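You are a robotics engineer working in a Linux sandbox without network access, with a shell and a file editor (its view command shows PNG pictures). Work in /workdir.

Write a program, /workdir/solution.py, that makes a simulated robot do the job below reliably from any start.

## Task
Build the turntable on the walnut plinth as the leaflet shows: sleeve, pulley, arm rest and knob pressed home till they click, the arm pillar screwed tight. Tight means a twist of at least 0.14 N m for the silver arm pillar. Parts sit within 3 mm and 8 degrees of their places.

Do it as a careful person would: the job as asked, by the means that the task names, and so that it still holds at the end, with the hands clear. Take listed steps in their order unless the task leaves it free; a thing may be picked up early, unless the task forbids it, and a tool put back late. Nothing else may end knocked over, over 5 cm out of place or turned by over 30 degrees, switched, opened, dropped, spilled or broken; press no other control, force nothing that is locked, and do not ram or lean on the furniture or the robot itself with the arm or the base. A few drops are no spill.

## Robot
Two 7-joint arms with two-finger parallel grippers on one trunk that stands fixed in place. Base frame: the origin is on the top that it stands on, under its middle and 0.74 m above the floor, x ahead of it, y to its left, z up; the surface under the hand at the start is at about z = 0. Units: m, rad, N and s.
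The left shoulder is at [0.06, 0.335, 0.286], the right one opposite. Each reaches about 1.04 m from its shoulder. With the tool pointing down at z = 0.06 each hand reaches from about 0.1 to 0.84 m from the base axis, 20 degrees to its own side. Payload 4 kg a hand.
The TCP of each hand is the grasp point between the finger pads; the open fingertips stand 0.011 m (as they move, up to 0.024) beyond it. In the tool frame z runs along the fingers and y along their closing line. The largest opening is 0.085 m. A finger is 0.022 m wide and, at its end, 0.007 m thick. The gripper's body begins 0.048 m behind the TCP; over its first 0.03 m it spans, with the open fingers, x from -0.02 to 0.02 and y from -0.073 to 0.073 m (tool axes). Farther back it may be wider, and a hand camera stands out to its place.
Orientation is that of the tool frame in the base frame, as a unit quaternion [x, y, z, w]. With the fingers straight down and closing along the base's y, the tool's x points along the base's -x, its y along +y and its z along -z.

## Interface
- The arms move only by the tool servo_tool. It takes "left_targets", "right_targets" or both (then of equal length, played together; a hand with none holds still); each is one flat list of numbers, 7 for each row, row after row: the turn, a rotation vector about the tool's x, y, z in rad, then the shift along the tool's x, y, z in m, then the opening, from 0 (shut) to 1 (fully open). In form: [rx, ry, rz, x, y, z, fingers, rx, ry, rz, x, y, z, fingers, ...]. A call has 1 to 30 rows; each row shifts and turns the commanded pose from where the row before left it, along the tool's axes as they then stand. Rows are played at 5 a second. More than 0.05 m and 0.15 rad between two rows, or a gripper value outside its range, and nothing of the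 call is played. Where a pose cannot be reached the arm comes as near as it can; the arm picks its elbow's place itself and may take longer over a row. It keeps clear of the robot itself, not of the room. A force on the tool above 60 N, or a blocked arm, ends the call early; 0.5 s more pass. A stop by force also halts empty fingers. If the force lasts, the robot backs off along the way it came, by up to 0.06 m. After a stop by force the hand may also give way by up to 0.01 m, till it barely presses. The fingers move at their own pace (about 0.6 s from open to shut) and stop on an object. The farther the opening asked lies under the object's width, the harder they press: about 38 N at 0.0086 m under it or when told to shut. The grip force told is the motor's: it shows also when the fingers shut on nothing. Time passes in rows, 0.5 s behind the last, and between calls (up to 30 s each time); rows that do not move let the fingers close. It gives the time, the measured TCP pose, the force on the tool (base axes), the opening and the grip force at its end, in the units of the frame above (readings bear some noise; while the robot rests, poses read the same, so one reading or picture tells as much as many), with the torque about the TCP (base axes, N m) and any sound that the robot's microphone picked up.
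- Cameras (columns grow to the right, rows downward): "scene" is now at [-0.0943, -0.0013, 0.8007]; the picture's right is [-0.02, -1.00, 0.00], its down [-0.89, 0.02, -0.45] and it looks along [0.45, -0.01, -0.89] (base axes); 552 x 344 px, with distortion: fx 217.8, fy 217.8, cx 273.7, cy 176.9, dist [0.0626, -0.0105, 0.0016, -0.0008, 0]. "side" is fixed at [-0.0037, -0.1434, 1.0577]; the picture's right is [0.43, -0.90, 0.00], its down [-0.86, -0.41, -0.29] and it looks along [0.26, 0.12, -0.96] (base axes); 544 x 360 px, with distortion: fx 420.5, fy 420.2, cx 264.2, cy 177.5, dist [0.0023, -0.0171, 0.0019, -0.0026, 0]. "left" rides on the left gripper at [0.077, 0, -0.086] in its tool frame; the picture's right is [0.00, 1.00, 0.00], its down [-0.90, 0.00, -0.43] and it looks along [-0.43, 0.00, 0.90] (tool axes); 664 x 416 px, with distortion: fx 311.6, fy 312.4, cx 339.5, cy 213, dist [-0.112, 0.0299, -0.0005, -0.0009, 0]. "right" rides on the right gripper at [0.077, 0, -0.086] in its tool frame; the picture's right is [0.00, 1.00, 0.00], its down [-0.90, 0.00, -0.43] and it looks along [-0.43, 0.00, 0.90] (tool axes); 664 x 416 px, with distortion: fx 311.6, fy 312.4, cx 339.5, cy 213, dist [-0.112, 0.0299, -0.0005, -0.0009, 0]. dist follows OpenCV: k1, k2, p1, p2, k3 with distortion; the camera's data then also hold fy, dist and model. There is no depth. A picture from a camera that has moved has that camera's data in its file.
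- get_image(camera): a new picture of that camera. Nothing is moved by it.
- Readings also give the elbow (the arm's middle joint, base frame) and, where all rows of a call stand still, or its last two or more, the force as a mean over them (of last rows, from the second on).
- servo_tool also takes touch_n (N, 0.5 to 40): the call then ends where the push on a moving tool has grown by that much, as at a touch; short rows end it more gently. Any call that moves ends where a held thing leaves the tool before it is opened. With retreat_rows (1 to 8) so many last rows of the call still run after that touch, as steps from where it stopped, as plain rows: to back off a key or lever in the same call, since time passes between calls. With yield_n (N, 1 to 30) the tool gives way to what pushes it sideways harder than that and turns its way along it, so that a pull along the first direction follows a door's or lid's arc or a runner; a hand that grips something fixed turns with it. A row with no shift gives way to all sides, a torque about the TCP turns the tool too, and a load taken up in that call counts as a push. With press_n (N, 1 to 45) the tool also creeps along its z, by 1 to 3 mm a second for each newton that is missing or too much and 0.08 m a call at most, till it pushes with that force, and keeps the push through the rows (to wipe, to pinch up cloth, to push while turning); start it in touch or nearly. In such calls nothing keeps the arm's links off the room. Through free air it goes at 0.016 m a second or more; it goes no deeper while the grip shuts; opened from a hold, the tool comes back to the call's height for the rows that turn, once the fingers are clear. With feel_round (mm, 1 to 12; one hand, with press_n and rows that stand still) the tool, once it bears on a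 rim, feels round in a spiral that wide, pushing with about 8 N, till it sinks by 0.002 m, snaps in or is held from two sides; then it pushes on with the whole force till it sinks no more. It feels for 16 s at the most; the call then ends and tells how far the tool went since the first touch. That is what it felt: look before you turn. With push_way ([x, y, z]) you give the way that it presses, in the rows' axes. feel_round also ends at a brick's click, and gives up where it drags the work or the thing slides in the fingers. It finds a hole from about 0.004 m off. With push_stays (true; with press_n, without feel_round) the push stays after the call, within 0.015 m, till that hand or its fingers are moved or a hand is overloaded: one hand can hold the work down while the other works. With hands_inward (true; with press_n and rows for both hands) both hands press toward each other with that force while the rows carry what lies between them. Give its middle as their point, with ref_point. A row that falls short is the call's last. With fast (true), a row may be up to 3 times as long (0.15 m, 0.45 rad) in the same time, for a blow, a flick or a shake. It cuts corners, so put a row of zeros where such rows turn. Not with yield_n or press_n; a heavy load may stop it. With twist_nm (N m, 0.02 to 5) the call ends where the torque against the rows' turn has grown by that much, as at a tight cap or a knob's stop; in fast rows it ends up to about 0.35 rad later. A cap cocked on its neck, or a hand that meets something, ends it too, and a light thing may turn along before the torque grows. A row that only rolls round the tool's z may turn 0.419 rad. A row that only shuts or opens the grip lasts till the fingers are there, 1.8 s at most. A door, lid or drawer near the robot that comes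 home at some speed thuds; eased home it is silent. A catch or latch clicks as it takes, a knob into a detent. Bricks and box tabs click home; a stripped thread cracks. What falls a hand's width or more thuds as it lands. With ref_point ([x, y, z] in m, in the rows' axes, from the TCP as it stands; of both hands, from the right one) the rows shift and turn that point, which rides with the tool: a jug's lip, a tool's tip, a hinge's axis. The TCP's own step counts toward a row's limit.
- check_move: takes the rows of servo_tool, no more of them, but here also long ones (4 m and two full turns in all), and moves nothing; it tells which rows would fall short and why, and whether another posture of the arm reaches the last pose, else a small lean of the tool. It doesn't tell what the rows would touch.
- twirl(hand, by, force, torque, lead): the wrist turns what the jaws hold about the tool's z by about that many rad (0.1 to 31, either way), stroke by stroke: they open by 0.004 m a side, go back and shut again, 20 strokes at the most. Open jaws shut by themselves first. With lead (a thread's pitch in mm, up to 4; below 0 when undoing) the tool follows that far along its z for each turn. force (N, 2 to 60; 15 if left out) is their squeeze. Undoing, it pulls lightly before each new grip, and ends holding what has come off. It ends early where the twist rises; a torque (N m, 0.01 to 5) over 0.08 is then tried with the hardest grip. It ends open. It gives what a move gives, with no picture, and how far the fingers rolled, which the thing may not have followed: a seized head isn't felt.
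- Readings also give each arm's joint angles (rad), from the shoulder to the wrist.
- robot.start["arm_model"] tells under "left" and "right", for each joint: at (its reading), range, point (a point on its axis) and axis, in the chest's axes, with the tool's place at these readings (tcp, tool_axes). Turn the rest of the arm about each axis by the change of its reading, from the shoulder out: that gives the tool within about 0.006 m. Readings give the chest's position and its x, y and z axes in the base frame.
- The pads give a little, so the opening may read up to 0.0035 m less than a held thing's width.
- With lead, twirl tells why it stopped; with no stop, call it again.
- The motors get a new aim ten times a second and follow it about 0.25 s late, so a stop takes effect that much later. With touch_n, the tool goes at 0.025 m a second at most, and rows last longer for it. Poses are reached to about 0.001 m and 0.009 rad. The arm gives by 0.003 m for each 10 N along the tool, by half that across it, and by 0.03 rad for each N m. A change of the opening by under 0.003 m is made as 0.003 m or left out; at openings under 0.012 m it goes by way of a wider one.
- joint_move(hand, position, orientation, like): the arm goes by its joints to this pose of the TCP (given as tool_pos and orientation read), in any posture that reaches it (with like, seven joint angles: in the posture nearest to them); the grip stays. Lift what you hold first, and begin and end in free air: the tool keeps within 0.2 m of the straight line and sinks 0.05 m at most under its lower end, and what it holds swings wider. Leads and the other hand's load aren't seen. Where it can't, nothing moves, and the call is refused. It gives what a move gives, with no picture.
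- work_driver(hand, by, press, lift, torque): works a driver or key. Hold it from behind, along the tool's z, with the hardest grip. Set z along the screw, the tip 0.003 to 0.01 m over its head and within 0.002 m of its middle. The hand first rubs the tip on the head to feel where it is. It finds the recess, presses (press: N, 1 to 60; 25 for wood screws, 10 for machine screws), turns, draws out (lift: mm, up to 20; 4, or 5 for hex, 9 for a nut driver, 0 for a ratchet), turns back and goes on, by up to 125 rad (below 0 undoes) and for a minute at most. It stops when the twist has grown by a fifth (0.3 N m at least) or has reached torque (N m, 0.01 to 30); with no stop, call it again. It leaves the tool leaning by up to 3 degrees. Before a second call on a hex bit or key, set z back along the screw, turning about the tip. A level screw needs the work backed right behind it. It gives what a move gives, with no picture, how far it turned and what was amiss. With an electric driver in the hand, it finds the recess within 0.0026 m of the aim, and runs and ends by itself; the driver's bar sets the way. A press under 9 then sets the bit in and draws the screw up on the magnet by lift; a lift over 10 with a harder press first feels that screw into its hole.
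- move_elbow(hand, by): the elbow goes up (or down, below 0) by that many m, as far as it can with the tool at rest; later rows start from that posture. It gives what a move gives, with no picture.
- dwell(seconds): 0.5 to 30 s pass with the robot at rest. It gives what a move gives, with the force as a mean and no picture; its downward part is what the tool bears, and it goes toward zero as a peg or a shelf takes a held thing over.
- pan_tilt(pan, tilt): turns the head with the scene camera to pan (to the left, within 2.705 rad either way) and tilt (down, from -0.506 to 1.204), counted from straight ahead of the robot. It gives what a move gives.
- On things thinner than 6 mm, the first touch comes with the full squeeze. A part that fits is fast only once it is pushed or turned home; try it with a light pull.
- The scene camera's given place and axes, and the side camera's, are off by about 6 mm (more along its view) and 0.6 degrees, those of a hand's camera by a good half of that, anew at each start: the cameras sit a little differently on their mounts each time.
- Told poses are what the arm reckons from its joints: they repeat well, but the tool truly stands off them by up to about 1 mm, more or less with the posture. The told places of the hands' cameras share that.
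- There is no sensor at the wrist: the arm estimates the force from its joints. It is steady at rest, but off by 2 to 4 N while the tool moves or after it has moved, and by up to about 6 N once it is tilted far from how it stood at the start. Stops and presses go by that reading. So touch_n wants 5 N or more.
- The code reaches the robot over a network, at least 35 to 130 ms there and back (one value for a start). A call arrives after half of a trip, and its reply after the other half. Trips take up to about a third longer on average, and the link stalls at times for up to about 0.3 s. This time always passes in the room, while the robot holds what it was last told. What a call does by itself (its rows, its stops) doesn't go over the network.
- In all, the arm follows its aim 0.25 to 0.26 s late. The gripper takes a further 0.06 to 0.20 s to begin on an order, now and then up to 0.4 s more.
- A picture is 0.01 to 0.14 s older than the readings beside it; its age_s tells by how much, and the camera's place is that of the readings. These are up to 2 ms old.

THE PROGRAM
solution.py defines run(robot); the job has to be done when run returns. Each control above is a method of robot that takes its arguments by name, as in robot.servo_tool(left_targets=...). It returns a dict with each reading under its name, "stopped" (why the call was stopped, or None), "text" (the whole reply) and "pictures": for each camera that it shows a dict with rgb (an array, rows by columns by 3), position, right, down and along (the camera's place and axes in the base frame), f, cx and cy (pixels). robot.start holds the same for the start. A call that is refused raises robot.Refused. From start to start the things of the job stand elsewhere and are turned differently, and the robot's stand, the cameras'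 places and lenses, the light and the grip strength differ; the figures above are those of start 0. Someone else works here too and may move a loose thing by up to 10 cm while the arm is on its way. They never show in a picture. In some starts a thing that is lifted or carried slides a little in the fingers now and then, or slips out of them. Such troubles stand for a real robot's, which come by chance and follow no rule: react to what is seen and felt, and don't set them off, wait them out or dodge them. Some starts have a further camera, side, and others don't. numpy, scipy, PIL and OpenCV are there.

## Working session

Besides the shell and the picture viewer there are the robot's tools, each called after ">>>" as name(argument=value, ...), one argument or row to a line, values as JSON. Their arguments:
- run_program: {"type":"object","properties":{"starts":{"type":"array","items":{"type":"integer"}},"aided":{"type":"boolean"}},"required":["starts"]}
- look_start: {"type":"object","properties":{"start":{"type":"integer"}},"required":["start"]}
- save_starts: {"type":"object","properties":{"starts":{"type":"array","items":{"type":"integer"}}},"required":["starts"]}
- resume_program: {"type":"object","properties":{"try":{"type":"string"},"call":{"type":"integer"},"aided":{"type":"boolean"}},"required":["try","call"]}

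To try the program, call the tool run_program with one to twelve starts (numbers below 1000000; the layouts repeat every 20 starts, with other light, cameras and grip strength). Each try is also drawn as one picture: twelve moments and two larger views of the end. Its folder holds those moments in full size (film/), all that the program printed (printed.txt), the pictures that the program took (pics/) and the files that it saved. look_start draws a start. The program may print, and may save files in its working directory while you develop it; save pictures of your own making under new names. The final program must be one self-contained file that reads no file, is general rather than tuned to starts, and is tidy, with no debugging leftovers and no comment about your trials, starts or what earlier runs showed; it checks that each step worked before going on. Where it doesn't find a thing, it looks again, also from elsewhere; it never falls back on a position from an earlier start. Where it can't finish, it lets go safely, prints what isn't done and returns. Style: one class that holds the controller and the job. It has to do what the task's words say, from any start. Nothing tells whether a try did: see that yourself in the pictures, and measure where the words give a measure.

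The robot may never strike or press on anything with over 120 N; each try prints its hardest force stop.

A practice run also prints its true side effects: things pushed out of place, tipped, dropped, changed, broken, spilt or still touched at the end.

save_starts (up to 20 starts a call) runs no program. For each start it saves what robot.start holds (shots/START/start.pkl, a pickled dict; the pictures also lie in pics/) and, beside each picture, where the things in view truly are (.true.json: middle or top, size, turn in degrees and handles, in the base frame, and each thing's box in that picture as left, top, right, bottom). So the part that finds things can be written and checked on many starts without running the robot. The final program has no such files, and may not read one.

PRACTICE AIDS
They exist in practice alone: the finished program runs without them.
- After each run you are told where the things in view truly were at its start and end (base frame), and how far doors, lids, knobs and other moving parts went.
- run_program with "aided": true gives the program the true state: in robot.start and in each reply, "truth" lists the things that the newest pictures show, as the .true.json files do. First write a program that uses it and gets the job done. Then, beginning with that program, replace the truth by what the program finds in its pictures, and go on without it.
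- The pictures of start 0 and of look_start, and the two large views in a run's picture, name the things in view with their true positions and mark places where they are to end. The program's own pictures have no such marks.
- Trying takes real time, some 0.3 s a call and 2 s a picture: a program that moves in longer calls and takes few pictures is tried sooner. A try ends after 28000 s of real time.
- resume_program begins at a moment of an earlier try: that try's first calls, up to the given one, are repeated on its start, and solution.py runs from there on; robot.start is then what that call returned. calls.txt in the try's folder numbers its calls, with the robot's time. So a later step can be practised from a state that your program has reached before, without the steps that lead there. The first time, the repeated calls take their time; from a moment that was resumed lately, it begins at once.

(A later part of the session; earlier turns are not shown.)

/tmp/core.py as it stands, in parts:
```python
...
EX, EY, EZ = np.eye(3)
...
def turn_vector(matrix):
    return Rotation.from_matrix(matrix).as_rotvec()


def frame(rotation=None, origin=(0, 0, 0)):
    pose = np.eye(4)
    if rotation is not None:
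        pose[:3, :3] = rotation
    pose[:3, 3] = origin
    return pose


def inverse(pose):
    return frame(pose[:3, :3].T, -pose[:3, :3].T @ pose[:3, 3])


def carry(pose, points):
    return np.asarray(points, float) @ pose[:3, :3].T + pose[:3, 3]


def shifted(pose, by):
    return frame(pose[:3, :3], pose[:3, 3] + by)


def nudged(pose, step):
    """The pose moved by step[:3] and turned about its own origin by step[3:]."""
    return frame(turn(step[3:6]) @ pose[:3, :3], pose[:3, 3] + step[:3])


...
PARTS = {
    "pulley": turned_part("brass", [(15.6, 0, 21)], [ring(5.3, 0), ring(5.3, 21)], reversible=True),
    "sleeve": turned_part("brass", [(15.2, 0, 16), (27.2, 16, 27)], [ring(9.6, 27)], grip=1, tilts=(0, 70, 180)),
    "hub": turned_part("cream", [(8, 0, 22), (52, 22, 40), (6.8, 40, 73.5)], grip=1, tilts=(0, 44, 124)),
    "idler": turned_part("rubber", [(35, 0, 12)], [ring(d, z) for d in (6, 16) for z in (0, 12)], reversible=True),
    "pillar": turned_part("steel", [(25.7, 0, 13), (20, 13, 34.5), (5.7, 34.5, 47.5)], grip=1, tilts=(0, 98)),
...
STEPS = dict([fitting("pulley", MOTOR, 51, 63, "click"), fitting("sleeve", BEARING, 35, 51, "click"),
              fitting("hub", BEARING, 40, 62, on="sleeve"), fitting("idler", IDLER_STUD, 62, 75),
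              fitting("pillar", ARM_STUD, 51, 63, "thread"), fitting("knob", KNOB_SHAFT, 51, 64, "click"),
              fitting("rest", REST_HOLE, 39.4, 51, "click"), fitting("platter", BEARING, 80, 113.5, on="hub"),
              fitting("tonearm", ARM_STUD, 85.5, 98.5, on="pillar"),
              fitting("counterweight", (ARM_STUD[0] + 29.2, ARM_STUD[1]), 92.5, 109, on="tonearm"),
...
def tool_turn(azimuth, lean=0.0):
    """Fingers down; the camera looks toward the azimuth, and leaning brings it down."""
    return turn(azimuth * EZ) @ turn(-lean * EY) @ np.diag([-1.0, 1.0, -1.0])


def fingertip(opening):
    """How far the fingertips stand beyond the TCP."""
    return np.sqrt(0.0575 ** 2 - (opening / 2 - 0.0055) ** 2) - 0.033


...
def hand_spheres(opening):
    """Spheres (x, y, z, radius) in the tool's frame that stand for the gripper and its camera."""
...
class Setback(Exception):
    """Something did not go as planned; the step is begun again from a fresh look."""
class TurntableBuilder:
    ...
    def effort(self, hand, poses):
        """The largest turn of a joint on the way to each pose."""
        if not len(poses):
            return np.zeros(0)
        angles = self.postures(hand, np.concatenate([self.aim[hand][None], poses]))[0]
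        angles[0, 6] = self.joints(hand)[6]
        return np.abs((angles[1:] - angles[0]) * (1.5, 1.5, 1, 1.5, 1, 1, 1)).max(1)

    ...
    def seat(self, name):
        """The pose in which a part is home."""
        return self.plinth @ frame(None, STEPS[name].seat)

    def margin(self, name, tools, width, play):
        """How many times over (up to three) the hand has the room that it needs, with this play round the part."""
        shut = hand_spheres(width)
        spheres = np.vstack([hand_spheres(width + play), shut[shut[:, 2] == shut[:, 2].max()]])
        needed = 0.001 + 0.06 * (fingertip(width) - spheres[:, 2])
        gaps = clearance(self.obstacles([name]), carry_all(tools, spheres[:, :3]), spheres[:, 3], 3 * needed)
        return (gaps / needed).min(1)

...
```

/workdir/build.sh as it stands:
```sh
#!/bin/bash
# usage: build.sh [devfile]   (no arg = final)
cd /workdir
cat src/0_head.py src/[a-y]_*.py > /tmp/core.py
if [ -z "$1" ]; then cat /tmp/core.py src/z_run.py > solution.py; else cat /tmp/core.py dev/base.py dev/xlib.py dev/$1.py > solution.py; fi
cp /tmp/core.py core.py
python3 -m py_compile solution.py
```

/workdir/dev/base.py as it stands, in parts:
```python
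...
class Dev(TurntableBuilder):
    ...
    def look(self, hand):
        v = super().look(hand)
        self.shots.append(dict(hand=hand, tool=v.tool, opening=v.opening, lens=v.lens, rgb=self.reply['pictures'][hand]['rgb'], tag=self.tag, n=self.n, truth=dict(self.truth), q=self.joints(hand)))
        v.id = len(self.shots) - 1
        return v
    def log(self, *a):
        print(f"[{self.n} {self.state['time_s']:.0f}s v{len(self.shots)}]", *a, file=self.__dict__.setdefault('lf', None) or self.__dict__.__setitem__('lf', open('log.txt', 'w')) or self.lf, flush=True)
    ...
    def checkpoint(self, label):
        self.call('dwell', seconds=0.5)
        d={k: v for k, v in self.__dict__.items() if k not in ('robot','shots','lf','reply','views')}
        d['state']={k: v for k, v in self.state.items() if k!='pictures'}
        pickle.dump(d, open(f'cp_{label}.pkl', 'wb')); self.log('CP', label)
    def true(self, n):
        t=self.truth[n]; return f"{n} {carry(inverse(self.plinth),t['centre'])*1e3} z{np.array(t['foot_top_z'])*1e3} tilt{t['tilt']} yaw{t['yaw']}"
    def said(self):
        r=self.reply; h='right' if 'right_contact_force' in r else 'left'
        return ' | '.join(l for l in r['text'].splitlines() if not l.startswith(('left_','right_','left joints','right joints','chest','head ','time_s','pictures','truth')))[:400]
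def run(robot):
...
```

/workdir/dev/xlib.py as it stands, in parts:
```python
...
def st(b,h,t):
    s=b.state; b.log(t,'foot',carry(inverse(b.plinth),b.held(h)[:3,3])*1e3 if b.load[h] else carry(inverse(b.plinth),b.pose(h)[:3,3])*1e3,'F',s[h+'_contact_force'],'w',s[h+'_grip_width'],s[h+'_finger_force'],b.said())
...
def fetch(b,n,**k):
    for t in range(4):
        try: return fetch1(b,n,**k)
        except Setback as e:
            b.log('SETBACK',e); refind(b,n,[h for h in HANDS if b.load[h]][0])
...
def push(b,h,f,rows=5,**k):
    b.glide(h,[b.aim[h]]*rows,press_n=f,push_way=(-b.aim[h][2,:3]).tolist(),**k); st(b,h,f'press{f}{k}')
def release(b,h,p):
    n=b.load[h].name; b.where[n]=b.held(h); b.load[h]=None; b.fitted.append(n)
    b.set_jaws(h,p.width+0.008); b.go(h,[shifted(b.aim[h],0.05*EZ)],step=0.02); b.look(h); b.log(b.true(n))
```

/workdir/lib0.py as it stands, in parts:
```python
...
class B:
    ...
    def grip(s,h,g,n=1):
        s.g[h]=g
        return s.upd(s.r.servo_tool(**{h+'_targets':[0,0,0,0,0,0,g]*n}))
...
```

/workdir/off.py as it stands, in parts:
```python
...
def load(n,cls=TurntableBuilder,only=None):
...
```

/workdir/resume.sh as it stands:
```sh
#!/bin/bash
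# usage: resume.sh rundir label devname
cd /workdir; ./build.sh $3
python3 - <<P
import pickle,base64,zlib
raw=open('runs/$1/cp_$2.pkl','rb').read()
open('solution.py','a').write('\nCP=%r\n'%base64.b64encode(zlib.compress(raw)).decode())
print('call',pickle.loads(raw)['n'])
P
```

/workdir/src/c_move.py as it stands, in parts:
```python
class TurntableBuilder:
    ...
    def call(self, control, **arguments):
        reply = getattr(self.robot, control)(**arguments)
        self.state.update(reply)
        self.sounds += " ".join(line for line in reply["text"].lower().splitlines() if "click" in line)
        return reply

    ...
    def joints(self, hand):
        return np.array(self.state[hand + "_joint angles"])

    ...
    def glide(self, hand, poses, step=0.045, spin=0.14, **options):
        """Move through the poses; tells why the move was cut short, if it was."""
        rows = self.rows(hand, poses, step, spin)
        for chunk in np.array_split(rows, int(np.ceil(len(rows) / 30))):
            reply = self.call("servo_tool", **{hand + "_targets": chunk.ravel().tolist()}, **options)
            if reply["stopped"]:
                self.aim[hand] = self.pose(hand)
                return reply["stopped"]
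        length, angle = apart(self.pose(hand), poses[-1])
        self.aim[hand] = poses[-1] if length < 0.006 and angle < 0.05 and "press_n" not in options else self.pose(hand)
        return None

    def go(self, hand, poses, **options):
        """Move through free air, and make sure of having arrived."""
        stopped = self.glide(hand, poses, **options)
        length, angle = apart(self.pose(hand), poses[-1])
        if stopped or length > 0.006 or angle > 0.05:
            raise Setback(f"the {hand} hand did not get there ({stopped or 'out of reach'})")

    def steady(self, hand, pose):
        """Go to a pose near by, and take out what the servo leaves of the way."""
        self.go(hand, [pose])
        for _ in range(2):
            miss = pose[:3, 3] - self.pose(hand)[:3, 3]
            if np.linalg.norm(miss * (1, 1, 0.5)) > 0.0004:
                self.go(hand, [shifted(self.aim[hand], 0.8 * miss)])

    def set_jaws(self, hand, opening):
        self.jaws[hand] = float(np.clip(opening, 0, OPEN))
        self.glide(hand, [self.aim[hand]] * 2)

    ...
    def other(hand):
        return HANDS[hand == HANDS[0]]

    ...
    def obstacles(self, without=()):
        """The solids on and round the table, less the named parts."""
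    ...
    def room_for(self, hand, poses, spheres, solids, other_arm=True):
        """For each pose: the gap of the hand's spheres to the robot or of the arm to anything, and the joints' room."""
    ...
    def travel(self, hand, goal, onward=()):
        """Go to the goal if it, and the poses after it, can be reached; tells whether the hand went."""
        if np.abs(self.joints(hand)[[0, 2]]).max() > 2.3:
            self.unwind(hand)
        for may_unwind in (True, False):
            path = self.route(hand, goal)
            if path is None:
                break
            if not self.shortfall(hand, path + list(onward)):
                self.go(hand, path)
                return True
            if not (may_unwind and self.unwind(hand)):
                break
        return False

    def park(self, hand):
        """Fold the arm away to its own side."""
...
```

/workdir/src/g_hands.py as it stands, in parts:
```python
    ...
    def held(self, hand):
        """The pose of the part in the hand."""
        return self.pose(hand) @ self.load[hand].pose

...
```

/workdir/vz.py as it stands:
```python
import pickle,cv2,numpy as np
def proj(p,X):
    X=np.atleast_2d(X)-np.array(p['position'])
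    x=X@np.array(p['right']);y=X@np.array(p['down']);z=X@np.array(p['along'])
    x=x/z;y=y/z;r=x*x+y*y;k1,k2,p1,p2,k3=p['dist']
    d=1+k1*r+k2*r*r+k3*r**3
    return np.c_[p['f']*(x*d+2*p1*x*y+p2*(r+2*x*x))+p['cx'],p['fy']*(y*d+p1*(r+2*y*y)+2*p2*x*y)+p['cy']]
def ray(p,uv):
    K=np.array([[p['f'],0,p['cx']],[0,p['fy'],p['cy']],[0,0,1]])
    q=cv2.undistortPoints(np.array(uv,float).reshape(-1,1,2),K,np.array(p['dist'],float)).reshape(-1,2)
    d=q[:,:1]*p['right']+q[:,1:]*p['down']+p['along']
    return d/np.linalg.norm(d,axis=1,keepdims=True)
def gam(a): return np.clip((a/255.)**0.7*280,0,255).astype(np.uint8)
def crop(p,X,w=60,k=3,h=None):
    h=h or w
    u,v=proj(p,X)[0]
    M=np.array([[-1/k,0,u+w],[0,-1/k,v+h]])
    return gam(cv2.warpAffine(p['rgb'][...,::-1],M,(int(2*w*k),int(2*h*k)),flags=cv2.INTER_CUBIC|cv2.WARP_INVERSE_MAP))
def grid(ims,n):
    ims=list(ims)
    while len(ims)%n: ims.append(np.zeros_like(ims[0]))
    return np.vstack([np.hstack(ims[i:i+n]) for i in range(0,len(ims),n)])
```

View /workdir/v/a.png

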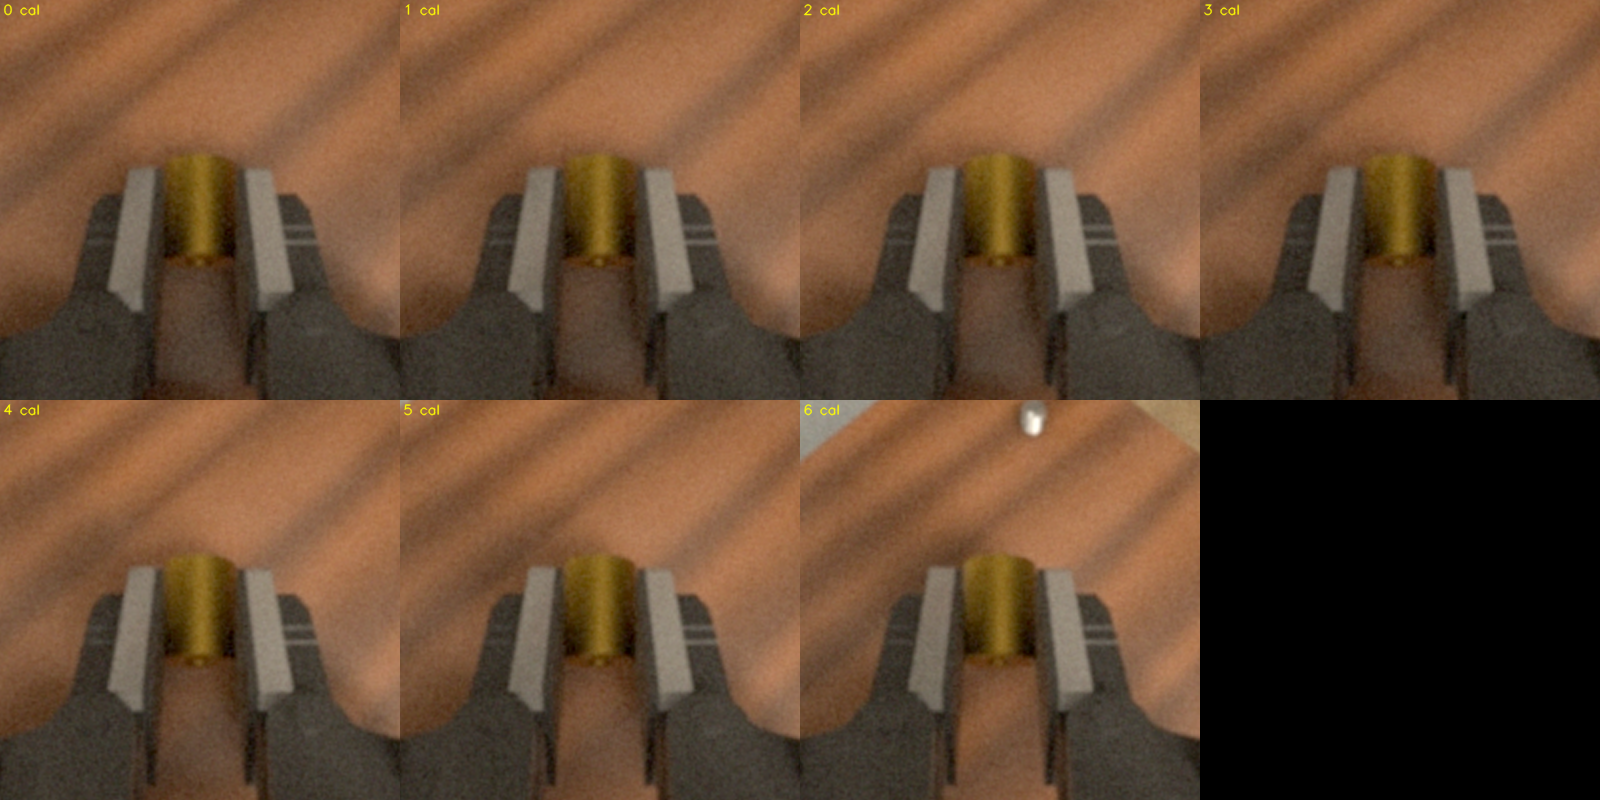

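```bash
cd /workdir
python3 - <<'E'
s=open('/workdir/src/c_move.py').read()
s=s.replace('''        self.sounds += " ".join(line for line in reply["text"].lower().splitlines() if "click" in line)
''','''        self.sounds += " ".join(line for line in reply["text"].splitlines() if line.startswith("heard"))
''')
s=s.replace('''            if reply["stopped"]:
                self.aim[hand] = self.pose(hand)
''','''            if reply["stopped"]:
                self.aim[hand] = self.pose(hand)
                if "left the tool" in reply["stopped"] and self.load[hand]:
                    raise Setback(f"the {self.load[hand].name} slipped out of the fingers")
''')
open('/workdir/src/c_move.py','w').write(s)
s=open('/workdir/src/g_hands.py').read()
s+='''
    def lower(self, hand, by, force):
        """Move straight down that far, or till the push has grown by the force; tells whether it touched."""
        return bool(self.glide(hand, [shifted(self.aim[hand], -by * EZ)], step=0.003, touch_n=force))

    def press_home(self, name):
        """Press on a part's top with the shut fingertips till it clicks."""
        top = carry(self.where[name], PARTS[name].edges[:, 2].max() * EZ)
        poses = np.array([frame(r, top - fingertip(0) * r[:, 2]) for r in
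                          (tool_turn(azimuth, lean) for azimuth in np.arange(12) * np.pi / 6 for lean in (0, 0.2, -0.2))])
        choices = []
        for hand in self.calibrated:
            gap, room = self.room_for(hand, poses, hand_spheres(0), self.obstacles([name]), False)
            able = poses[(gap > 0.012) & (room > 0.06) & (self.margin(name, poses, 0, 0) > 1.5)]
            choices += zip(self.effort(hand, able) + 100 * (1 + able[:, 2, 2]), [hand] * len(able), able)
        for _, hand, pose in sorted(choices, key=lambda choice: choice[0])[:5]:
            self.jaws[hand] = 0
            self.park(self.other(hand))
            if self.travel(hand, shifted(pose, 0.025 * EZ), [pose]):
                break
        else:
            raise Setback(f"no hand gets over the {name}")
        self.steady(hand, shifted(pose, 0.004 * EZ))
        self.lower(hand, 0.012, 8)
        return hand
'''
open('/workdir/src/g_hands.py','w').write(s)
s=open('/workdir/dev/xlib.py').read()
s=s.replace("b.log(b.true(n))\n","b.log(b.true(n))\n",1)
s+='''def tap(b,n):
    h=b.press_home(n); st(b,h,'touch')
    for k in range(12):
        b.glide(h,[shifted(b.aim[h],-0.002*EZ)]*3); st(b,h,'push')
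        if b.state[h+'_contact_force'][2]>47 or 'heard' in b.reply['text']: break
    b.aim[h]=b.pose(h); b.glide(h,[shifted(b.aim[h],0.06*EZ)]); b.aim[h]=b.pose(h); b.look(h); b.log(b.true(n))
def sink(b,h,n):
    for k in range(3):
        left=carry(inverse(b.plinth),b.held(h)[:3,3])[2]-STEPS[n].seat[2]
        if left>STEPS[n].depth-0.0015: push(b,h,10,feel_round=4)
        elif left>0.0015: b.lower(h,left+0.005,9); st(b,h,'lower')
    b.look(h); b.log(b.true(n))
'''
s=s.replace("b.where[n]=b.held(h); b.load[h]=None; b.fitted","b.where[n]=b.held(h); b.load[h]=None; b.fitted")
open('/workdir/dev/xlib.py','w').write(s)
s=open('/workdir/dev/base.py').read()
s=s.replace("'right joints',","'right joints','stops so far',").replace("[:400]","[:400].replace('the force on the tool changed by as much as was asked','touch').split('; the commanded')[0]")
open('/workdir/dev/base.py','w').write(s)
E
cat > dev/x2.py <<'E'
def main(b):
    tap(b,'sleeve')
    for n in ('hub','idler'):
        h,p=fetch(b,n); sink(b,h,n); release(b,h,p)
    b.checkpoint('idler')
    n='pillar'; h,p=fetch(b,n,straight=True); b.checkpoint('onstud')
    push(b,h,6,feel_round=3); b.look(h); b.log(b.true(n))
    for k in range(6):
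        b.call('twirl',hand=h,by=6.28,force=15,torque=0.18,lead=1.0); st(b,h,'twirl'); b.log(b.state[h+'_wrist_torque']); b.look(h); b.log(b.true(n))
E
./resume.sh 015_start0 sleeve x2
```

```text
call 159
```

>>> resume_program(
  try="015_start0",
  call=159,
  aided=true,
)

```text
start 0: the program ran to its end; ended at 244 s after 2 calls; force stops 1, the hardest at 60 N; side effects: deck sleeve is still touched; picture: runs/017_start0/film.png
truly, at the start (base frame, m): walnut plinth middle [0.347, 0.08, 0.042], turned -90.0 degrees; rubber idler wheel middle [0.363, -0.302, 0.015], turned -78.0 degrees; brass counterweight middle [0.086, -0.139, 0.006], turned -73.0 degrees; yellow singles adapter middle [0.422, -0.188, 0.014], turned -131.0 degrees; black record weight middle [0.546, -0.18, 0.014], turned -45.0 degrees; cream drive hub middle [0.46, -0.289, 0.046], turned -136.0 degrees; spoked platter middle [0.335, 0.38, 0.022], turned -90.0 degrees; tonearm middle [0.349, -0.115, 0.033], turned -90.0 degrees; brass bearing sleeve middle [0.178, 0.029, 0.014], turned 92.0 degrees; brass motor pulley middle [0.273, -0.292, 0.017], turned -88.0 degrees; black arm rest middle [0.239, -0.376, 0.008], turned 38.0 degrees; teal speed knob middle [0.146, -0.106, 0.009], turned -118.0 degrees; silver arm pillar middle [0.3, -0.24, 0.033], turned -90.0 degrees; turntable leaflet middle [0.613, 0.087, 0.133], turned -92.0 degrees; turntable project board middle [0.335, 0.08, 0.017], turned -90.0 degrees; yellow t-shirt middle [0.384, -0.45, 0.035], its own corners (two of the hem, then the upper outer ends) [[0.303, -0.445, 0.002], [0.379, -0.427, 0.001], [0.4, -0.548, 0.001], [0.323, -0.377, 0.003]], the middle of its top edge [0.476, -0.503, 0.002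], 17% lying open
truly, at the end (base frame, m): walnut plinth middle [0.347, 0.08, 0.042], turned -90.0 degrees; rubber idler wheel middle [0.363, -0.302, 0.015], turned -78.0 degrees; brass counterweight middle [0.086, -0.139, 0.006], turned -73.0 degrees; yellow singles adapter middle [0.422, -0.188, 0.014], turned -131.0 degrees; black record weight middle [0.546, -0.18, 0.014], turned -45.0 degrees; cream drive hub middle [0.46, -0.289, 0.046], turned -136.0 degrees; spoked platter middle [0.335, 0.38, 0.022], turned -90.0 degrees; tonearm middle [0.349, -0.115, 0.033], turned -90.0 degrees; brass bearing sleeve middle [0.355, 0.108, 0.05], turned 89.0 degrees; brass motor pulley middle [0.338, 0.024, 0.059], turned 61.0 degrees; black arm rest middle [0.239, -0.376, 0.008], turned 38.0 degrees; teal speed knob middle [0.146, -0.106, 0.009], turned -118.0 degrees; silver arm pillar middle [0.3, -0.24, 0.033], turned -90.0 degrees; turntable project board middle [0.335, 0.08, 0.017], turned -90.0 degrees; turntable leaflet middle [0.613, 0.087, 0.133], turned -92.0 degrees; green shorts middle [0.364, 0.614, 0.033], its own corners (two of the hem, then the upper outer ends) [[0.354, 0.568, 0.001], [0.484, 0.577, 0.001], [0.483, 0.682, 0.006], [0.334, 0.707, 0.002]], the middle of its top edge [0.44, 0.634, 0.001], 18% lying open
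CRASH 56, in tap
    h=b.press_home(n); st(b,h,'touch')
  File "solution.py", line 1444, in press_home
    if self.travel(hand, shifted(pose, 0.025 * EZ), [pose]):
       ~~~~~~~~~~~^^^^^^^^^^^^^^^^^^^^^^^^^^^^^^^^^^^^^^^^^
  File "solution.py", line 759, in travel
    self.go(hand, path)
    ~~~~~~~^^^^^^^^^^^^
  File "solution.py", line 576, in go
    raise Setback(f"the {hand} hand did not get there ({stopped or 'out of reach'})")
<run_path>.Setback: the right hand did not get there (out of reach)
```

```bash
cd /workdir; cat runs/017_start0/log.txt | cut -c1-380
```

```text
[161 244s v0] Traceback (most recent call last):
  File "solution.py", line 1498, in run
    try: main(b)
         ~~~~^^^
  File "solution.py", line 1568, in main
    tap(b,'sleeve')
    ~~~^^^^^^^^^^^^
  File "solution.py", line 1556, in tap
    h=b.press_home(n); st(b,h,'touch')
  File "solution.py", line 1444, in press_home
    if self.travel(hand, shifted(pose, 0.025 * EZ), [pose]):
       ~~~~~~~~~~~^^^^^^^^^^^^^^^^^^^^^^^^^^^^^^^^^^^^^^^^^
  File "solution.py", line 759, in travel
    self.go(hand, path)
    ~~~~~~~^^^^^^^^^^^^
  File "solution.py", line 576, in go
    raise Setback(f"the {hand} hand did not get there ({stopped or 'out of reach'})")
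<run_path>.Setback: the right hand did not get there (out of reach)

[161 244s v0] real 2
```

```bash
cd /workdir; diff <(cut -c1-200 runs/015_start0/calls.txt) <(cut -c1-200 runs/017_start0/calls.txt) | head -20; python3 - <<'E'
import pickle,numpy as np
from off import *
d=pickle.load(open('runs/017_start0/dump.pkl','rb')); c=pickle.load(open('runs/015_start0/cp_sleeve.pkl','rb'))
print({k:v for k,v in d['start'].items() if k.startswith('right')}, d['start']['text'][-300:]); print({k:v for k,v in c['state'].items() if k.startswith('right')}); print(c['aim']['right'])
E
```

```text
98,159c98,161
< 98 158.4 s servo_tool
< 99 159.3 s servo_tool
< 100 159.4 s get_image
< 101 159.4 s get_image
< 102 159.8 s check_move
< 103 161.3 s servo_tool
< 104 161.3 s get_image
< 105 161.7 s check_move
< 106 163.7 s servo_tool
< 107 163.7 s get_image
< 108 164.2 s check_move
< 109 165.8 s servo_tool
< 110 165.8 s get_image
< 111 166.6 s servo_tool
< 112 167.4 s servo_tool
< 113 168.1 s servo_tool
< 114 169.5 s servo_tool
< 115 170.2 s servo_tool
< 116 171.6 s servo_tool
{'right_tool_pos': [0.355, 0.1079, 0.0876], 'right_orientation': [1.0, 0.012, -0.014, 0.014], 'right_contact_force': [0.3, -1.8, 4.6], 'right_wrist_torque': [-0.06, -0.11, 0.0], 'right_grip_width': 0.0, 'right_finger_force': 30.6, 'right_joint angles': [0.7, 0.829, -0.489, 1.452, 0.41, 1.004, -1.264], 'right_elbow': [0.3001, -0.1361, 0.5721], "right joints allow a turn about the tool's z of": [2.793, -4.887], 'right_mean force': [1.16, -0.91, 0.53]} .452, 0.41, 1.004, -1.264]
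right_elbow: [0.3001, -0.1361, 0.5721]
right joints allow a turn about the tool's z of: [2.793, -4.887]
chest position: [0.0001, -0.0, 0.2859]
chest axes: [[1.0, 0.0, 0.0], [0.0, 1.0, 0.0], [0.0, 0.0, 1.0]]
head pan, tilt: [-0.019, 1.1]
stops so far: 1, the hardest at 60 N
{'right_tool_pos': [0.356, 0.1069, 0.1262], 'right_orientation': [0.991, 0.132, 0.015, -0.019], 'right_contact_force': [-0.7, -1.0, 0.5], 'right_wrist_torque': [0.17, 0.06, -0.23], 'right_grip_width': 0.0348, 'right_finger_force': 0.1, 'right_joint angles': [0.651, 0.733, -0.546, 1.52, 0.438, 0.962, -1.054], 'right_elbow': [0.2858, -0.166, 0.601], "right joints allow a turn about the tool's z of": [3.142, -4.538], 'right_mean force': [-0.72, -0.99, 0.49]}
[[ 0.96  0.26  0.02  0.36]
 [ 0.26 -0.96  0.04  0.11]
 [ 0.03 -0.03 -1.    0.13]
 [ 0.    0.    0.    1.  ]]
```

View /workdir/runs/017_start0/film.png

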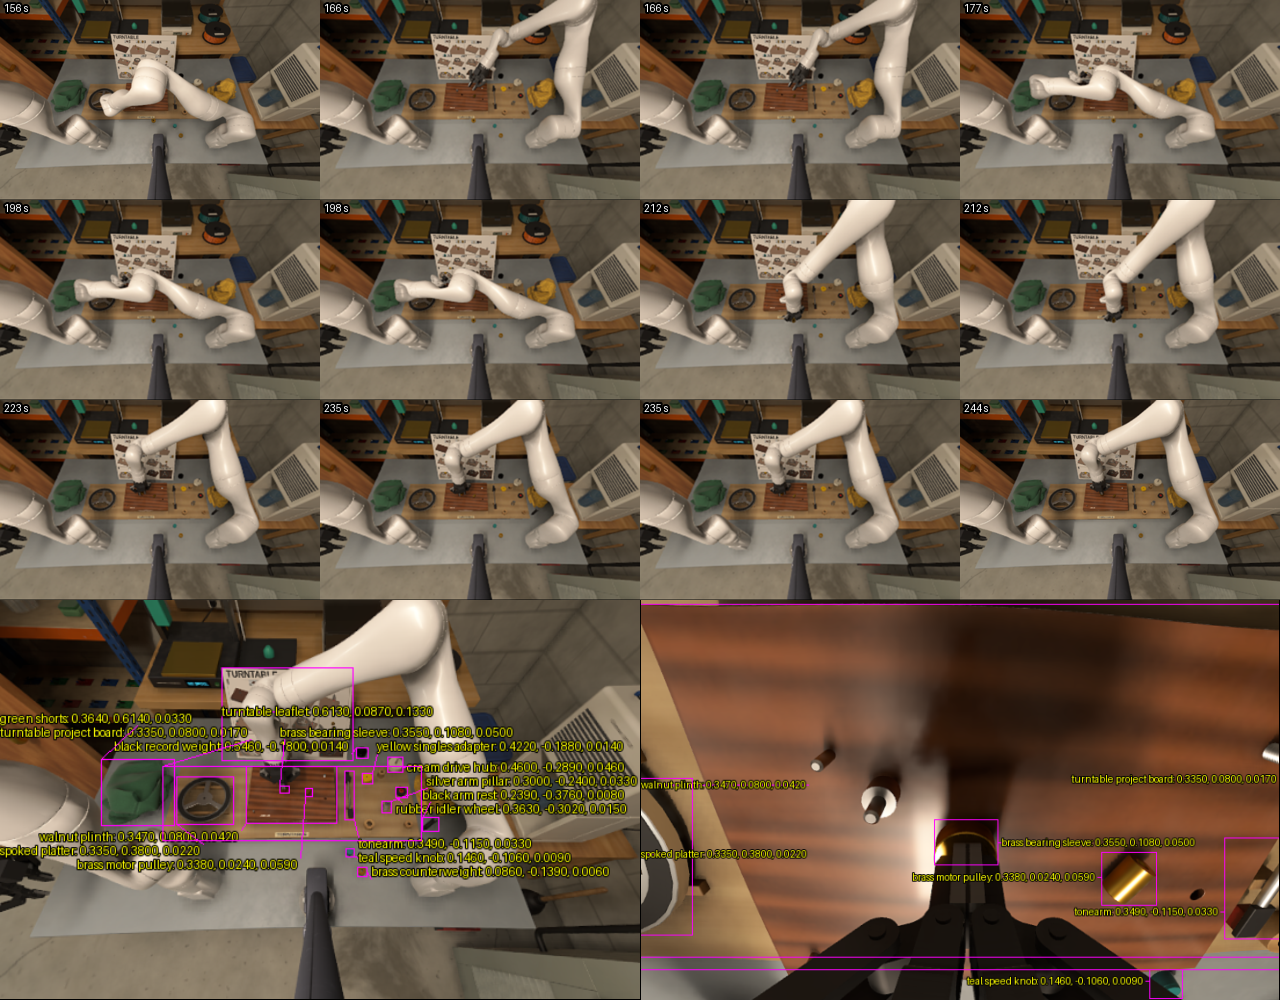

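```bash
cd /workdir; python3 - <<'E'
s=open('/workdir/src/c_move.py').read()
a=s.index('    def steady'); b=s.index('    def set_jaws')
s=s[:a]+'''    def steady(self, hand, pose):
        """Go to a pose near by, and take out what the servo leaves of the way."""
        self.go(hand, [pose])
        for _ in range(2):
            here = self.pose(hand)
            miss = np.r_[pose[:3, 3] - here[:3, 3], turn_vector(pose[:3, :3] @ here[:3, :3].T)]
            if np.linalg.norm(miss * (1, 1, 0.5, 0.04, 0.04, 0.04)) > 0.0005:
                self.go(hand, [nudged(self.aim[hand], 0.8 * miss)])

'''+s[b:]
s=s.replace('''        if np.abs(self.joints(hand)[[0, 2]]).max() > 2.3:
''','''        self.aim[hand] = self.pose(hand)
        if np.abs(self.joints(hand)[[0, 2]]).max() > 2.3:
''')
open('/workdir/src/c_move.py','w').write(s)
E
cat > dev/x2.py <<'E'
def main(b):
    for n in ('pulley','sleeve'):
        h,p=fetch(b,n); sink(b,h,n); b.lower(h,0.012,15); st(b,h,'push15'); snap='heard' in b.reply['text']; release(b,h,p)
        if not snap: tap(b,n)
    for n in ('hub','idler'):
        h,p=fetch(b,n); sink(b,h,n); release(b,h,p)
    n='pillar'; h,p=fetch(b,n,straight=True); b.checkpoint('onstud')
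    push(b,h,6,feel_round=3); b.look(h); b.log(b.true(n))
    for k in range(6):
        b.call('twirl',hand=h,by=6.28,force=15,torque=0.18,lead=1.0); st(b,h,'twirl'); b.log(b.state[h+'_wrist_torque']); b.look(h); b.log(b.true(n))
E
./resume.sh 010_start0 found x2
```

```text
call 70
```

>>> resume_program(
  try="010_start0",
  call=70,
  aided=true,
)

```text
start 0: the program ran to its end; ended at 491 s after 172 calls; force stops 0; side effects: none; picture: runs/018_start0/film.png
truly, at the start (base frame, m): walnut plinth middle [0.347, 0.08, 0.042], turned -90.0 degrees; rubber idler wheel middle [0.363, -0.302, 0.015], turned -78.0 degrees; brass counterweight middle [0.086, -0.139, 0.006], turned -73.0 degrees; yellow singles adapter middle [0.422, -0.188, 0.014], turned -131.0 degrees; black record weight middle [0.546, -0.18, 0.014], turned -45.0 degrees; cream drive hub middle [0.46, -0.289, 0.046], turned -136.0 degrees; spoked platter middle [0.335, 0.38, 0.022], turned -90.0 degrees; tonearm middle [0.349, -0.115, 0.033], turned -90.0 degrees; brass bearing sleeve middle [0.178, 0.029, 0.014], turned 92.0 degrees; brass motor pulley middle [0.273, -0.292, 0.017], turned -88.0 degrees; black arm rest middle [0.239, -0.376, 0.008], turned 38.0 degrees; teal speed knob middle [0.146, -0.106, 0.009], turned -118.0 degrees; silver arm pillar middle [0.3, -0.24, 0.033], turned -90.0 degrees; turntable leaflet middle [0.613, 0.087, 0.133], turned -92.0 degrees; turntable project board middle [0.335, 0.08, 0.017], turned -90.0 degrees; yellow t-shirt middle [0.384, -0.45, 0.035], its own corners (two of the hem, then the upper outer ends) [[0.303, -0.445, 0.002], [0.379, -0.427, 0.001], [0.4, -0.548, 0.001], [0.323, -0.377, 0.003]], the middle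 of its top edge [0.476, -0.503, 0.002], 17% lying open
truly, at the end (base frame, m): walnut plinth middle [0.346, 0.081, 0.042], turned -90.0 degrees; rubber idler wheel middle [0.386, -0.245, 0.015], turned -79.0 degrees; brass counterweight middle [0.086, -0.139, 0.006], turned -73.0 degrees; yellow singles adapter middle [0.422, -0.188, 0.014], turned -131.0 degrees; black record weight middle [0.546, -0.18, 0.014], turned -45.0 degrees; cream drive hub middle [0.355, 0.108, 0.077], turned -88.0 degrees; spoked platter middle [0.335, 0.38, 0.022], turned -90.0 degrees; tonearm middle [0.349, -0.115, 0.033], turned -90.0 degrees; brass bearing sleeve middle [0.354, 0.108, 0.049], turned 77.0 degrees; brass motor pulley middle [0.397, 0.165, 0.062], turned -134.0 degrees; black arm rest middle [0.239, -0.376, 0.008], turned 38.0 degrees; teal speed knob middle [0.146, -0.106, 0.009], turned -118.0 degrees; silver arm pillar middle [0.405, -0.031, 0.075], turned -74.0 degrees; turntable project board middle [0.335, 0.08, 0.017], turned -90.0 degrees; turntable leaflet middle [0.615, 0.086, 0.133], turned -92.0 degrees; yellow t-shirt middle [0.384, -0.45, 0.035], its own corners (two of the hem, then the upper outer ends) [[0.303, -0.445, 0.002], [0.379, -0.427, 0.001], [0.4, -0.548, 0.001], [0.323, -0.377, 0.003]], the middle of its top edge [0.476, -0.503, 0.002], 17% lying open
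```

```bash
cd /workdir; cat runs/018_start0/log.txt | cut -c1-380
```

```text
[70 117s v0] pulley detour l8.9/6>0 90.0 [0.35 0.04 0.06] [ 2.   -0.   20.95]
[81 135s v1] taken foot [ -83.54 -371.93   60.58] F [0.6, 0.8, 0.8] w 0.0156 37.7 
[85 140s v1] put foot [ -0.24 -37.73  59.38] F [0.7, 0.0, 1.4] w 0.0156 37.3 stopped in row 3 (left hand): touch
[88 142s v2] pulley [  7.13 -45.2   59.  ] z[51. 66.] tilt90 yaw-135.0
[88 142s v2] believed [  7.26 -45.07  59.35]
[88 142s v2] pulley r5.0/52>38 [-2.81 -0.   24.11]
[100 161s v3] taken foot [ -0.05 -38.07 104.1 ] F [1.6, -2.0, -2.2] w 0.016 38.3 
[103 165s v4] plinth [-0.52  0.03 -0.11] 0.67 inhand [-0.49  0.06  0.04] [-0.07 -0.5   0.05] match 0.5244278906091545
[103 165s v4] pulley [50.99 83.85 94.  ] z[ 83. 104.] tilt179 yaw-134.0 believed [50.39 84.32 94.52]
[106 168s v4] above foot [50.27 85.06 65.81] F [-1.7, 0.8, 0.6] w 0.016 37.9 
[107 169s v4] down foot [50.52 84.64 52.94] F [-0.6, 1.2, 4.9] w 0.016 38.7 
[108 170s v4] lower foot [50.47 84.86 52.91] F [-0.7, 0.9, 3.4] w 0.016 37.7 stopped in row 3 (right hand): touch
[109 172s v4] lower foot [50.54 84.95 52.89] F [-0.4, 1.3, 2.3] w 0.016 37.6 stopped in row 3 (right hand): touch
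[110 173s v4] lower foot [50.36 84.72 52.83] F [-1.1, 0.9, 2.5] w 0.016 37.9 stopped in row 3 (right hand): touch
[111 173s v5] pulley [50.99 83.85 63.  ] z[52. 73.] tilt179 yaw-134.0
[112 175s v5] push15 foot [50.74 84.6  51.66] F [-0.8, -0.5, 0.3] w 0.016 37.7 heard: snap | stopped in row 4 (right hand): touch
[115 177s v6] pulley [50.99 83.85 62.  ] z[51. 72.] tilt180 yaw-134.0
[115 177s v6] sleeve r2.9/0>-0 [-0.    0.   20.43]
[124 188s v7] taken foot [-168.97  -50.85   44.94] F [-0.5, -0.5, -0.1] w 0.0276 37.6 
[127 190s v8] plinth [-0.08 -0.11  0.81] 0.8 inhand [-0.91 -0.08 -0.21] [ 0.06 -0.94  0.  ] match 0.495166620212967
[127 190s v8] sleeve [ 9.05 27.81 92.  ] z[ 78. 106.] tilt0 yaw77.0 believed [ 8.38 27.4  92.65]
[128 190s v8] above foot [ 7.81 26.77 54.44] F [0.3, 1.1, 0.2] w 0.0276 37.4 
[129 193s v8] down foot [ 8.11 26.97 36.64] F [0.4, -1.7, 2.4] w 0.0276 38.1 stopped in row 7 (right hand): touch
[130 194s v8] lower foot [ 8.21 27.17 36.64] F [0.4, -1.2, 3.3] w 0.0276 38.2 stopped in row 3 (right hand): touch
[131 195s v8] lower foot [ 8.11 27.07 36.64] F [0.3, 0.0, 1.2] w 0.0276 37.8 stopped in row 3 (right hand): touch
[132 197s v8] lower foot [ 8.11 27.07 36.64] F [1.1, 0.4, 1.7] w 0.0276 37.9 stopped in row 3 (right hand): touch
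[133 197s v9] sleeve [ 8.05 26.81 50.  ] z[36. 63.] tilt0 yaw77.0
[134 198s v9] push15 foot [ 8.01 27.27 36.64] F [1.4, -0.4, 0.4] w 0.0276 38.1 stopped in row 4 (right hand): touch
[137 200s v10] sleeve [ 8.05 26.81 50.  ] z[36. 63.] tilt0 yaw77.0
[143 205s v10] touch foot [ 8.35 26.41 87.  ] F [-0.2, -1.4, 3.1] w 0.0 30.7 stopped in row 4 (right hand): touch
[144 206s v10] push foot [ 8.45 26.51 87.  ] F [-0.6, -1.9, 5.7] w 0.0 28.2 
[145 208s v10] push foot [ 8.45 26.61 86.9 ] F [-1.5, -2.9, 9.3] w 0.0 28.3 
[146 209s v10] push foot [ 8.55 26.61 86.9 ] F [-2.0, -4.1, 12.8] w 0.0 27.8 
[147 210s v10] push foot [ 8.55 26.71 86.9 ] F [-2.9, -5.3, 16.7] w 0.0 28.4 
[148 211s v10] push foot [ 8.65 26.71 86.8 ] F [-3.5, -6.2, 20.2] w 0.0 27.7 
[149 212s v10] push foot [ 8.65 26.81 86.8 ] F [-4.4, -7.3, 23.8] w 0.0 27.7 
[150 213s v10] push foot [ 8.75 26.81 86.7 ] F [-5.1, -8.5, 27.2] w 0.0 27.9 
[151 214s v10] push foot [ 8.75 26.91 86.7 ] F [-5.8, -9.5, 30.9] w 0.0 27.6 
[152 216s v10] push foot [ 8.35 26.41 86.  ] F [-7.3, -10.0, 33.1] w 0.0 28.0 heard: snap
[154 217s v11] sleeve [ 8.05 26.81 49.  ] z[35. 62.] tilt0 yaw77.0
[154 217s v11] hub r2.3/0>-0 [0.   0.   9.72]
[164 227s v12] taken foot [ 113.9  -368.77   54.17] F [0.1, -0.8, -0.8] w 0.0516 37.5 
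[167 230s v13] plinth [0.15 0.5  0.18] 0.74 inhand [ 0.51 -0.33 -0.47] [ 0.07  0.19 -0.  ] match 0.5676126478036392
[167 230s v13] hub [  8.05  26.81 142.  ] z[105. 179.] tilt1 yaw-91.0 believed [  8.44  27.16 142.39]
[170 232s v13] above foot [ 8.96 27.69 65.84] F [-1.1, -1.1, -1.4] w 0.0512 36.1 
[171 235s v13] down foot [ 8.26 27.69 41.14] F [-0.7, -2.3, 1.7] w 0.0512 36.3 stopped in row 9 (right hand): touch
[172 235s v14] hub [ 9.05 26.81 77.  ] z[ 40. 114.] tilt0 yaw-88.0
[175 238s v15] hub [ 9.05 26.81 77.  ] z[ 40. 114.] tilt0 yaw-88.0
[175 238s v15] idler l3.1/0>-0 [ 0.   -0.   19.23]
[178 244s v15] short left hand would fall short: row 19, 20, 21, 22, 23 (row 19: joint 4 at its end (1 is at the shoulder); short by 0.04 m and 0.017 rad; another posture of the arm reaches t
[180 248s v15] unwind True [-0.85  0.05  0.91  2.21 -0.05  0.9   0.08] [-1.28 -0.02  0.42  2.11  0.01  1.04 -0.01]
[181 248s v15] short left hand would fall short: row 19, 20, 21, 22, 23, 24 (row 19: joint 4 at its end (1 is at the shoulder); short by 0.041 m and 0.017 rad; another posture of the arm reac
[181 248s v15] idler l3.2/0>-0 [-0.    0.   19.23]
[182 248s v15] short left hand would fall short: row 19, 20, 21, 22, 23 (row 19: joint 4 at its end (1 is at the shoulder); short by 0.031 m and 0.052 rad; another posture of the arm reaches 
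[182 248s v15] unwind False [-1.28 -0.02  0.42  2.11  0.01  1.04 -0.01] [-1.28 -0.02  0.42  2.11  0.01  1.04 -0.01]
[182 248s v15] idler r3.3/0>-0 [ 0.   -0.   19.23]
[194 261s v16] taken foot [  16.7  -381.62   54.61] F [0.0, -1.9, -0.7] w 0.0 29.9 
[197 265s v17] plinth [0.16 0.25 0.31] 0.73 inhand [-0.29  0.28 -0.02] [-0.12 -0.16  0.  ] match 0.1958945138813995
[197 265s v17] idler [  39.44 -325.16   15.  ] z[ 9. 21.] tilt0 yaw-79.0 believed [ 35.87  62.41 115.83]
[200 268s v17] above foot [35.35 62.28 78.33] F [0.9, -1.2, 1.3] w 0.0 30.1 
[201 270s v17] down foot [35.67 62.85 74.23] F [0.6, -2.4, 1.3] w 0.0 30.8 stopped in row 5 (right hand): touch
[202 287s v17] press10{'feel_round': 4} foot [37.89 60.15 74.23] F [-1.0, 2.7, 9.2] w 0.0 30.4 the right tool went since the first touch: [0.002, -0.0032, 0.0001]
[203 294s v17] press10{'feel_round': 4} foot [43.55 57.17 68.22] F [-0.3, -1.1, 1.1] w 0.0 29.9 the right tool went since the first touch: [0.006, -0.0027, -0.0059] | stopped in row 5 (right hand): it sank and bears again, or is held from two sides
[204 296s v17] lower foot [43.45 57.27 68.22] F [-0.4, -2.1, 1.8] w 0.0 30.6 stopped in row 3 (right hand): touch
[205 296s v18] idler [  39.44 -325.16   15.  ] z[ 9. 21.] tilt0 yaw-79.0
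[208 298s v19] idler [  39.44 -325.16   15.  ] z[ 9. 21.] tilt0 yaw-79.0
[208 298s v19] pillar l2.3/0>-0 [ 0.   -0.   15.16]
[220 321s v20] taken foot [ -46.55 -319.99   54.07] F [0.7, 0.1, 0.5] w 0.0196 37.9 
[223 323s v21] plinth [-0.56  0.63 -0.15] 0.85 inhand [-0.49 -0.    0.02] [ 0.   -0.96  0.  ] match 0.534818794765828
[223 323s v21] pillar [  57.2  -112.14  110.  ] z[ 86. 134.] tilt0 yaw-75.0 believed [  57.88 -112.12  109.7 ]
[226 325s v21] above foot [  57.92 -110.67   65.25] F [0.9, -0.2, 0.2] w 0.0196 37.7 
[227 327s v21] down foot [  57.95 -110.96   56.15] F [1.7, -0.2, 1.4] w 0.0196 37.9 stopped in row 5 (left hand): touch
[228 328s v21] CP onstud
[229 345s v21] press6{'feel_round': 3} foot [  58.   -110.97   55.95] F [-0.4, -0.2, 4.2] w 0.0196 37.7 the left tool went since the first touch: [-0.0001, 0.0, -0.0002]
[230 345s v22] pillar [  58.2  -111.14   80.  ] z[ 56. 104.] tilt0 yaw-76.0
[231 367s v22] twirl foot [  60.7  -111.56   54.79] F [0.5, 0.7, -0.8] w 0.0292 0.1 fingers rolled: 6.283 | strokes: 3
[231 367s v22] [-0.05, 0.15, -0.02]
[232 367s v23] pillar [  58.2  -111.14   79.  ] z[ 55. 103.] tilt0 yaw-74.0
[233 399s v23] twirl foot [  59.51 -111.27   53.91] F [1.0, 1.4, 1.0] w 0.0292 0.1 fingers rolled: 6.283 | strokes: 3
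[233 399s v23] [-0.19, 0.06, -0.08]
[234 399s v24] pillar [  58.2  -111.14   78.  ] z[ 54. 102.] tilt0 yaw-74.0
[235 430s v24] twirl foot [  60.04 -111.25   53.33] F [0.4, 1.7, -0.5] w 0.0296 0.1 fingers rolled: 6.283 | strokes: 3
[235 430s v24] [-0.15, 0.03, -0.21]
[236 430s v25] pillar [  58.2  -111.14   76.  ] z[ 52. 100.] tilt0 yaw-74.0
[237 468s v25] twirl foot [  59.36 -110.63   52.84] F [-0.3, 0.7, 0.8] w 0.0296 0.0 fingers rolled: 5.637 | strokes: 4 | stopped: the twist at the wrist rose to the torque asked for
[237 468s v25] [-0.05, 0.07, -0.03]
[238 468s v26] pillar [  58.2  -111.14   75.  ] z[51. 99.] tilt0 yaw-69.0
[239 479s v26] twirl foot [  58.96 -110.29   52.92] F [-0.6, 1.7, 0.7] w 0.0304 0.0 fingers rolled: 0.0 | strokes: 2 | stopped: the twist at the wrist rose to the torque asked for
[239 479s v26] [-0.14, -0.02, 0.01]
[240 479s v27] pillar [  58.2  -111.14   75.  ] z[51. 99.] tilt0 yaw-73.0
[241 491s v27] twirl foot [  58.53 -110.84   52.62] F [0.2, 0.1, -0.4] w 0.0296 0.0 fingers rolled: 0.035 | strokes: 2 | stopped: the twist at the wrist rose to the torque asked for
[241 491s v27] [0.01, 0.17, -0.1]
[242 491s v28] pillar [  58.2  -111.14   75.  ] z[51. 99.] tilt0 yaw-74.0
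[242 491s v28] real 607
```

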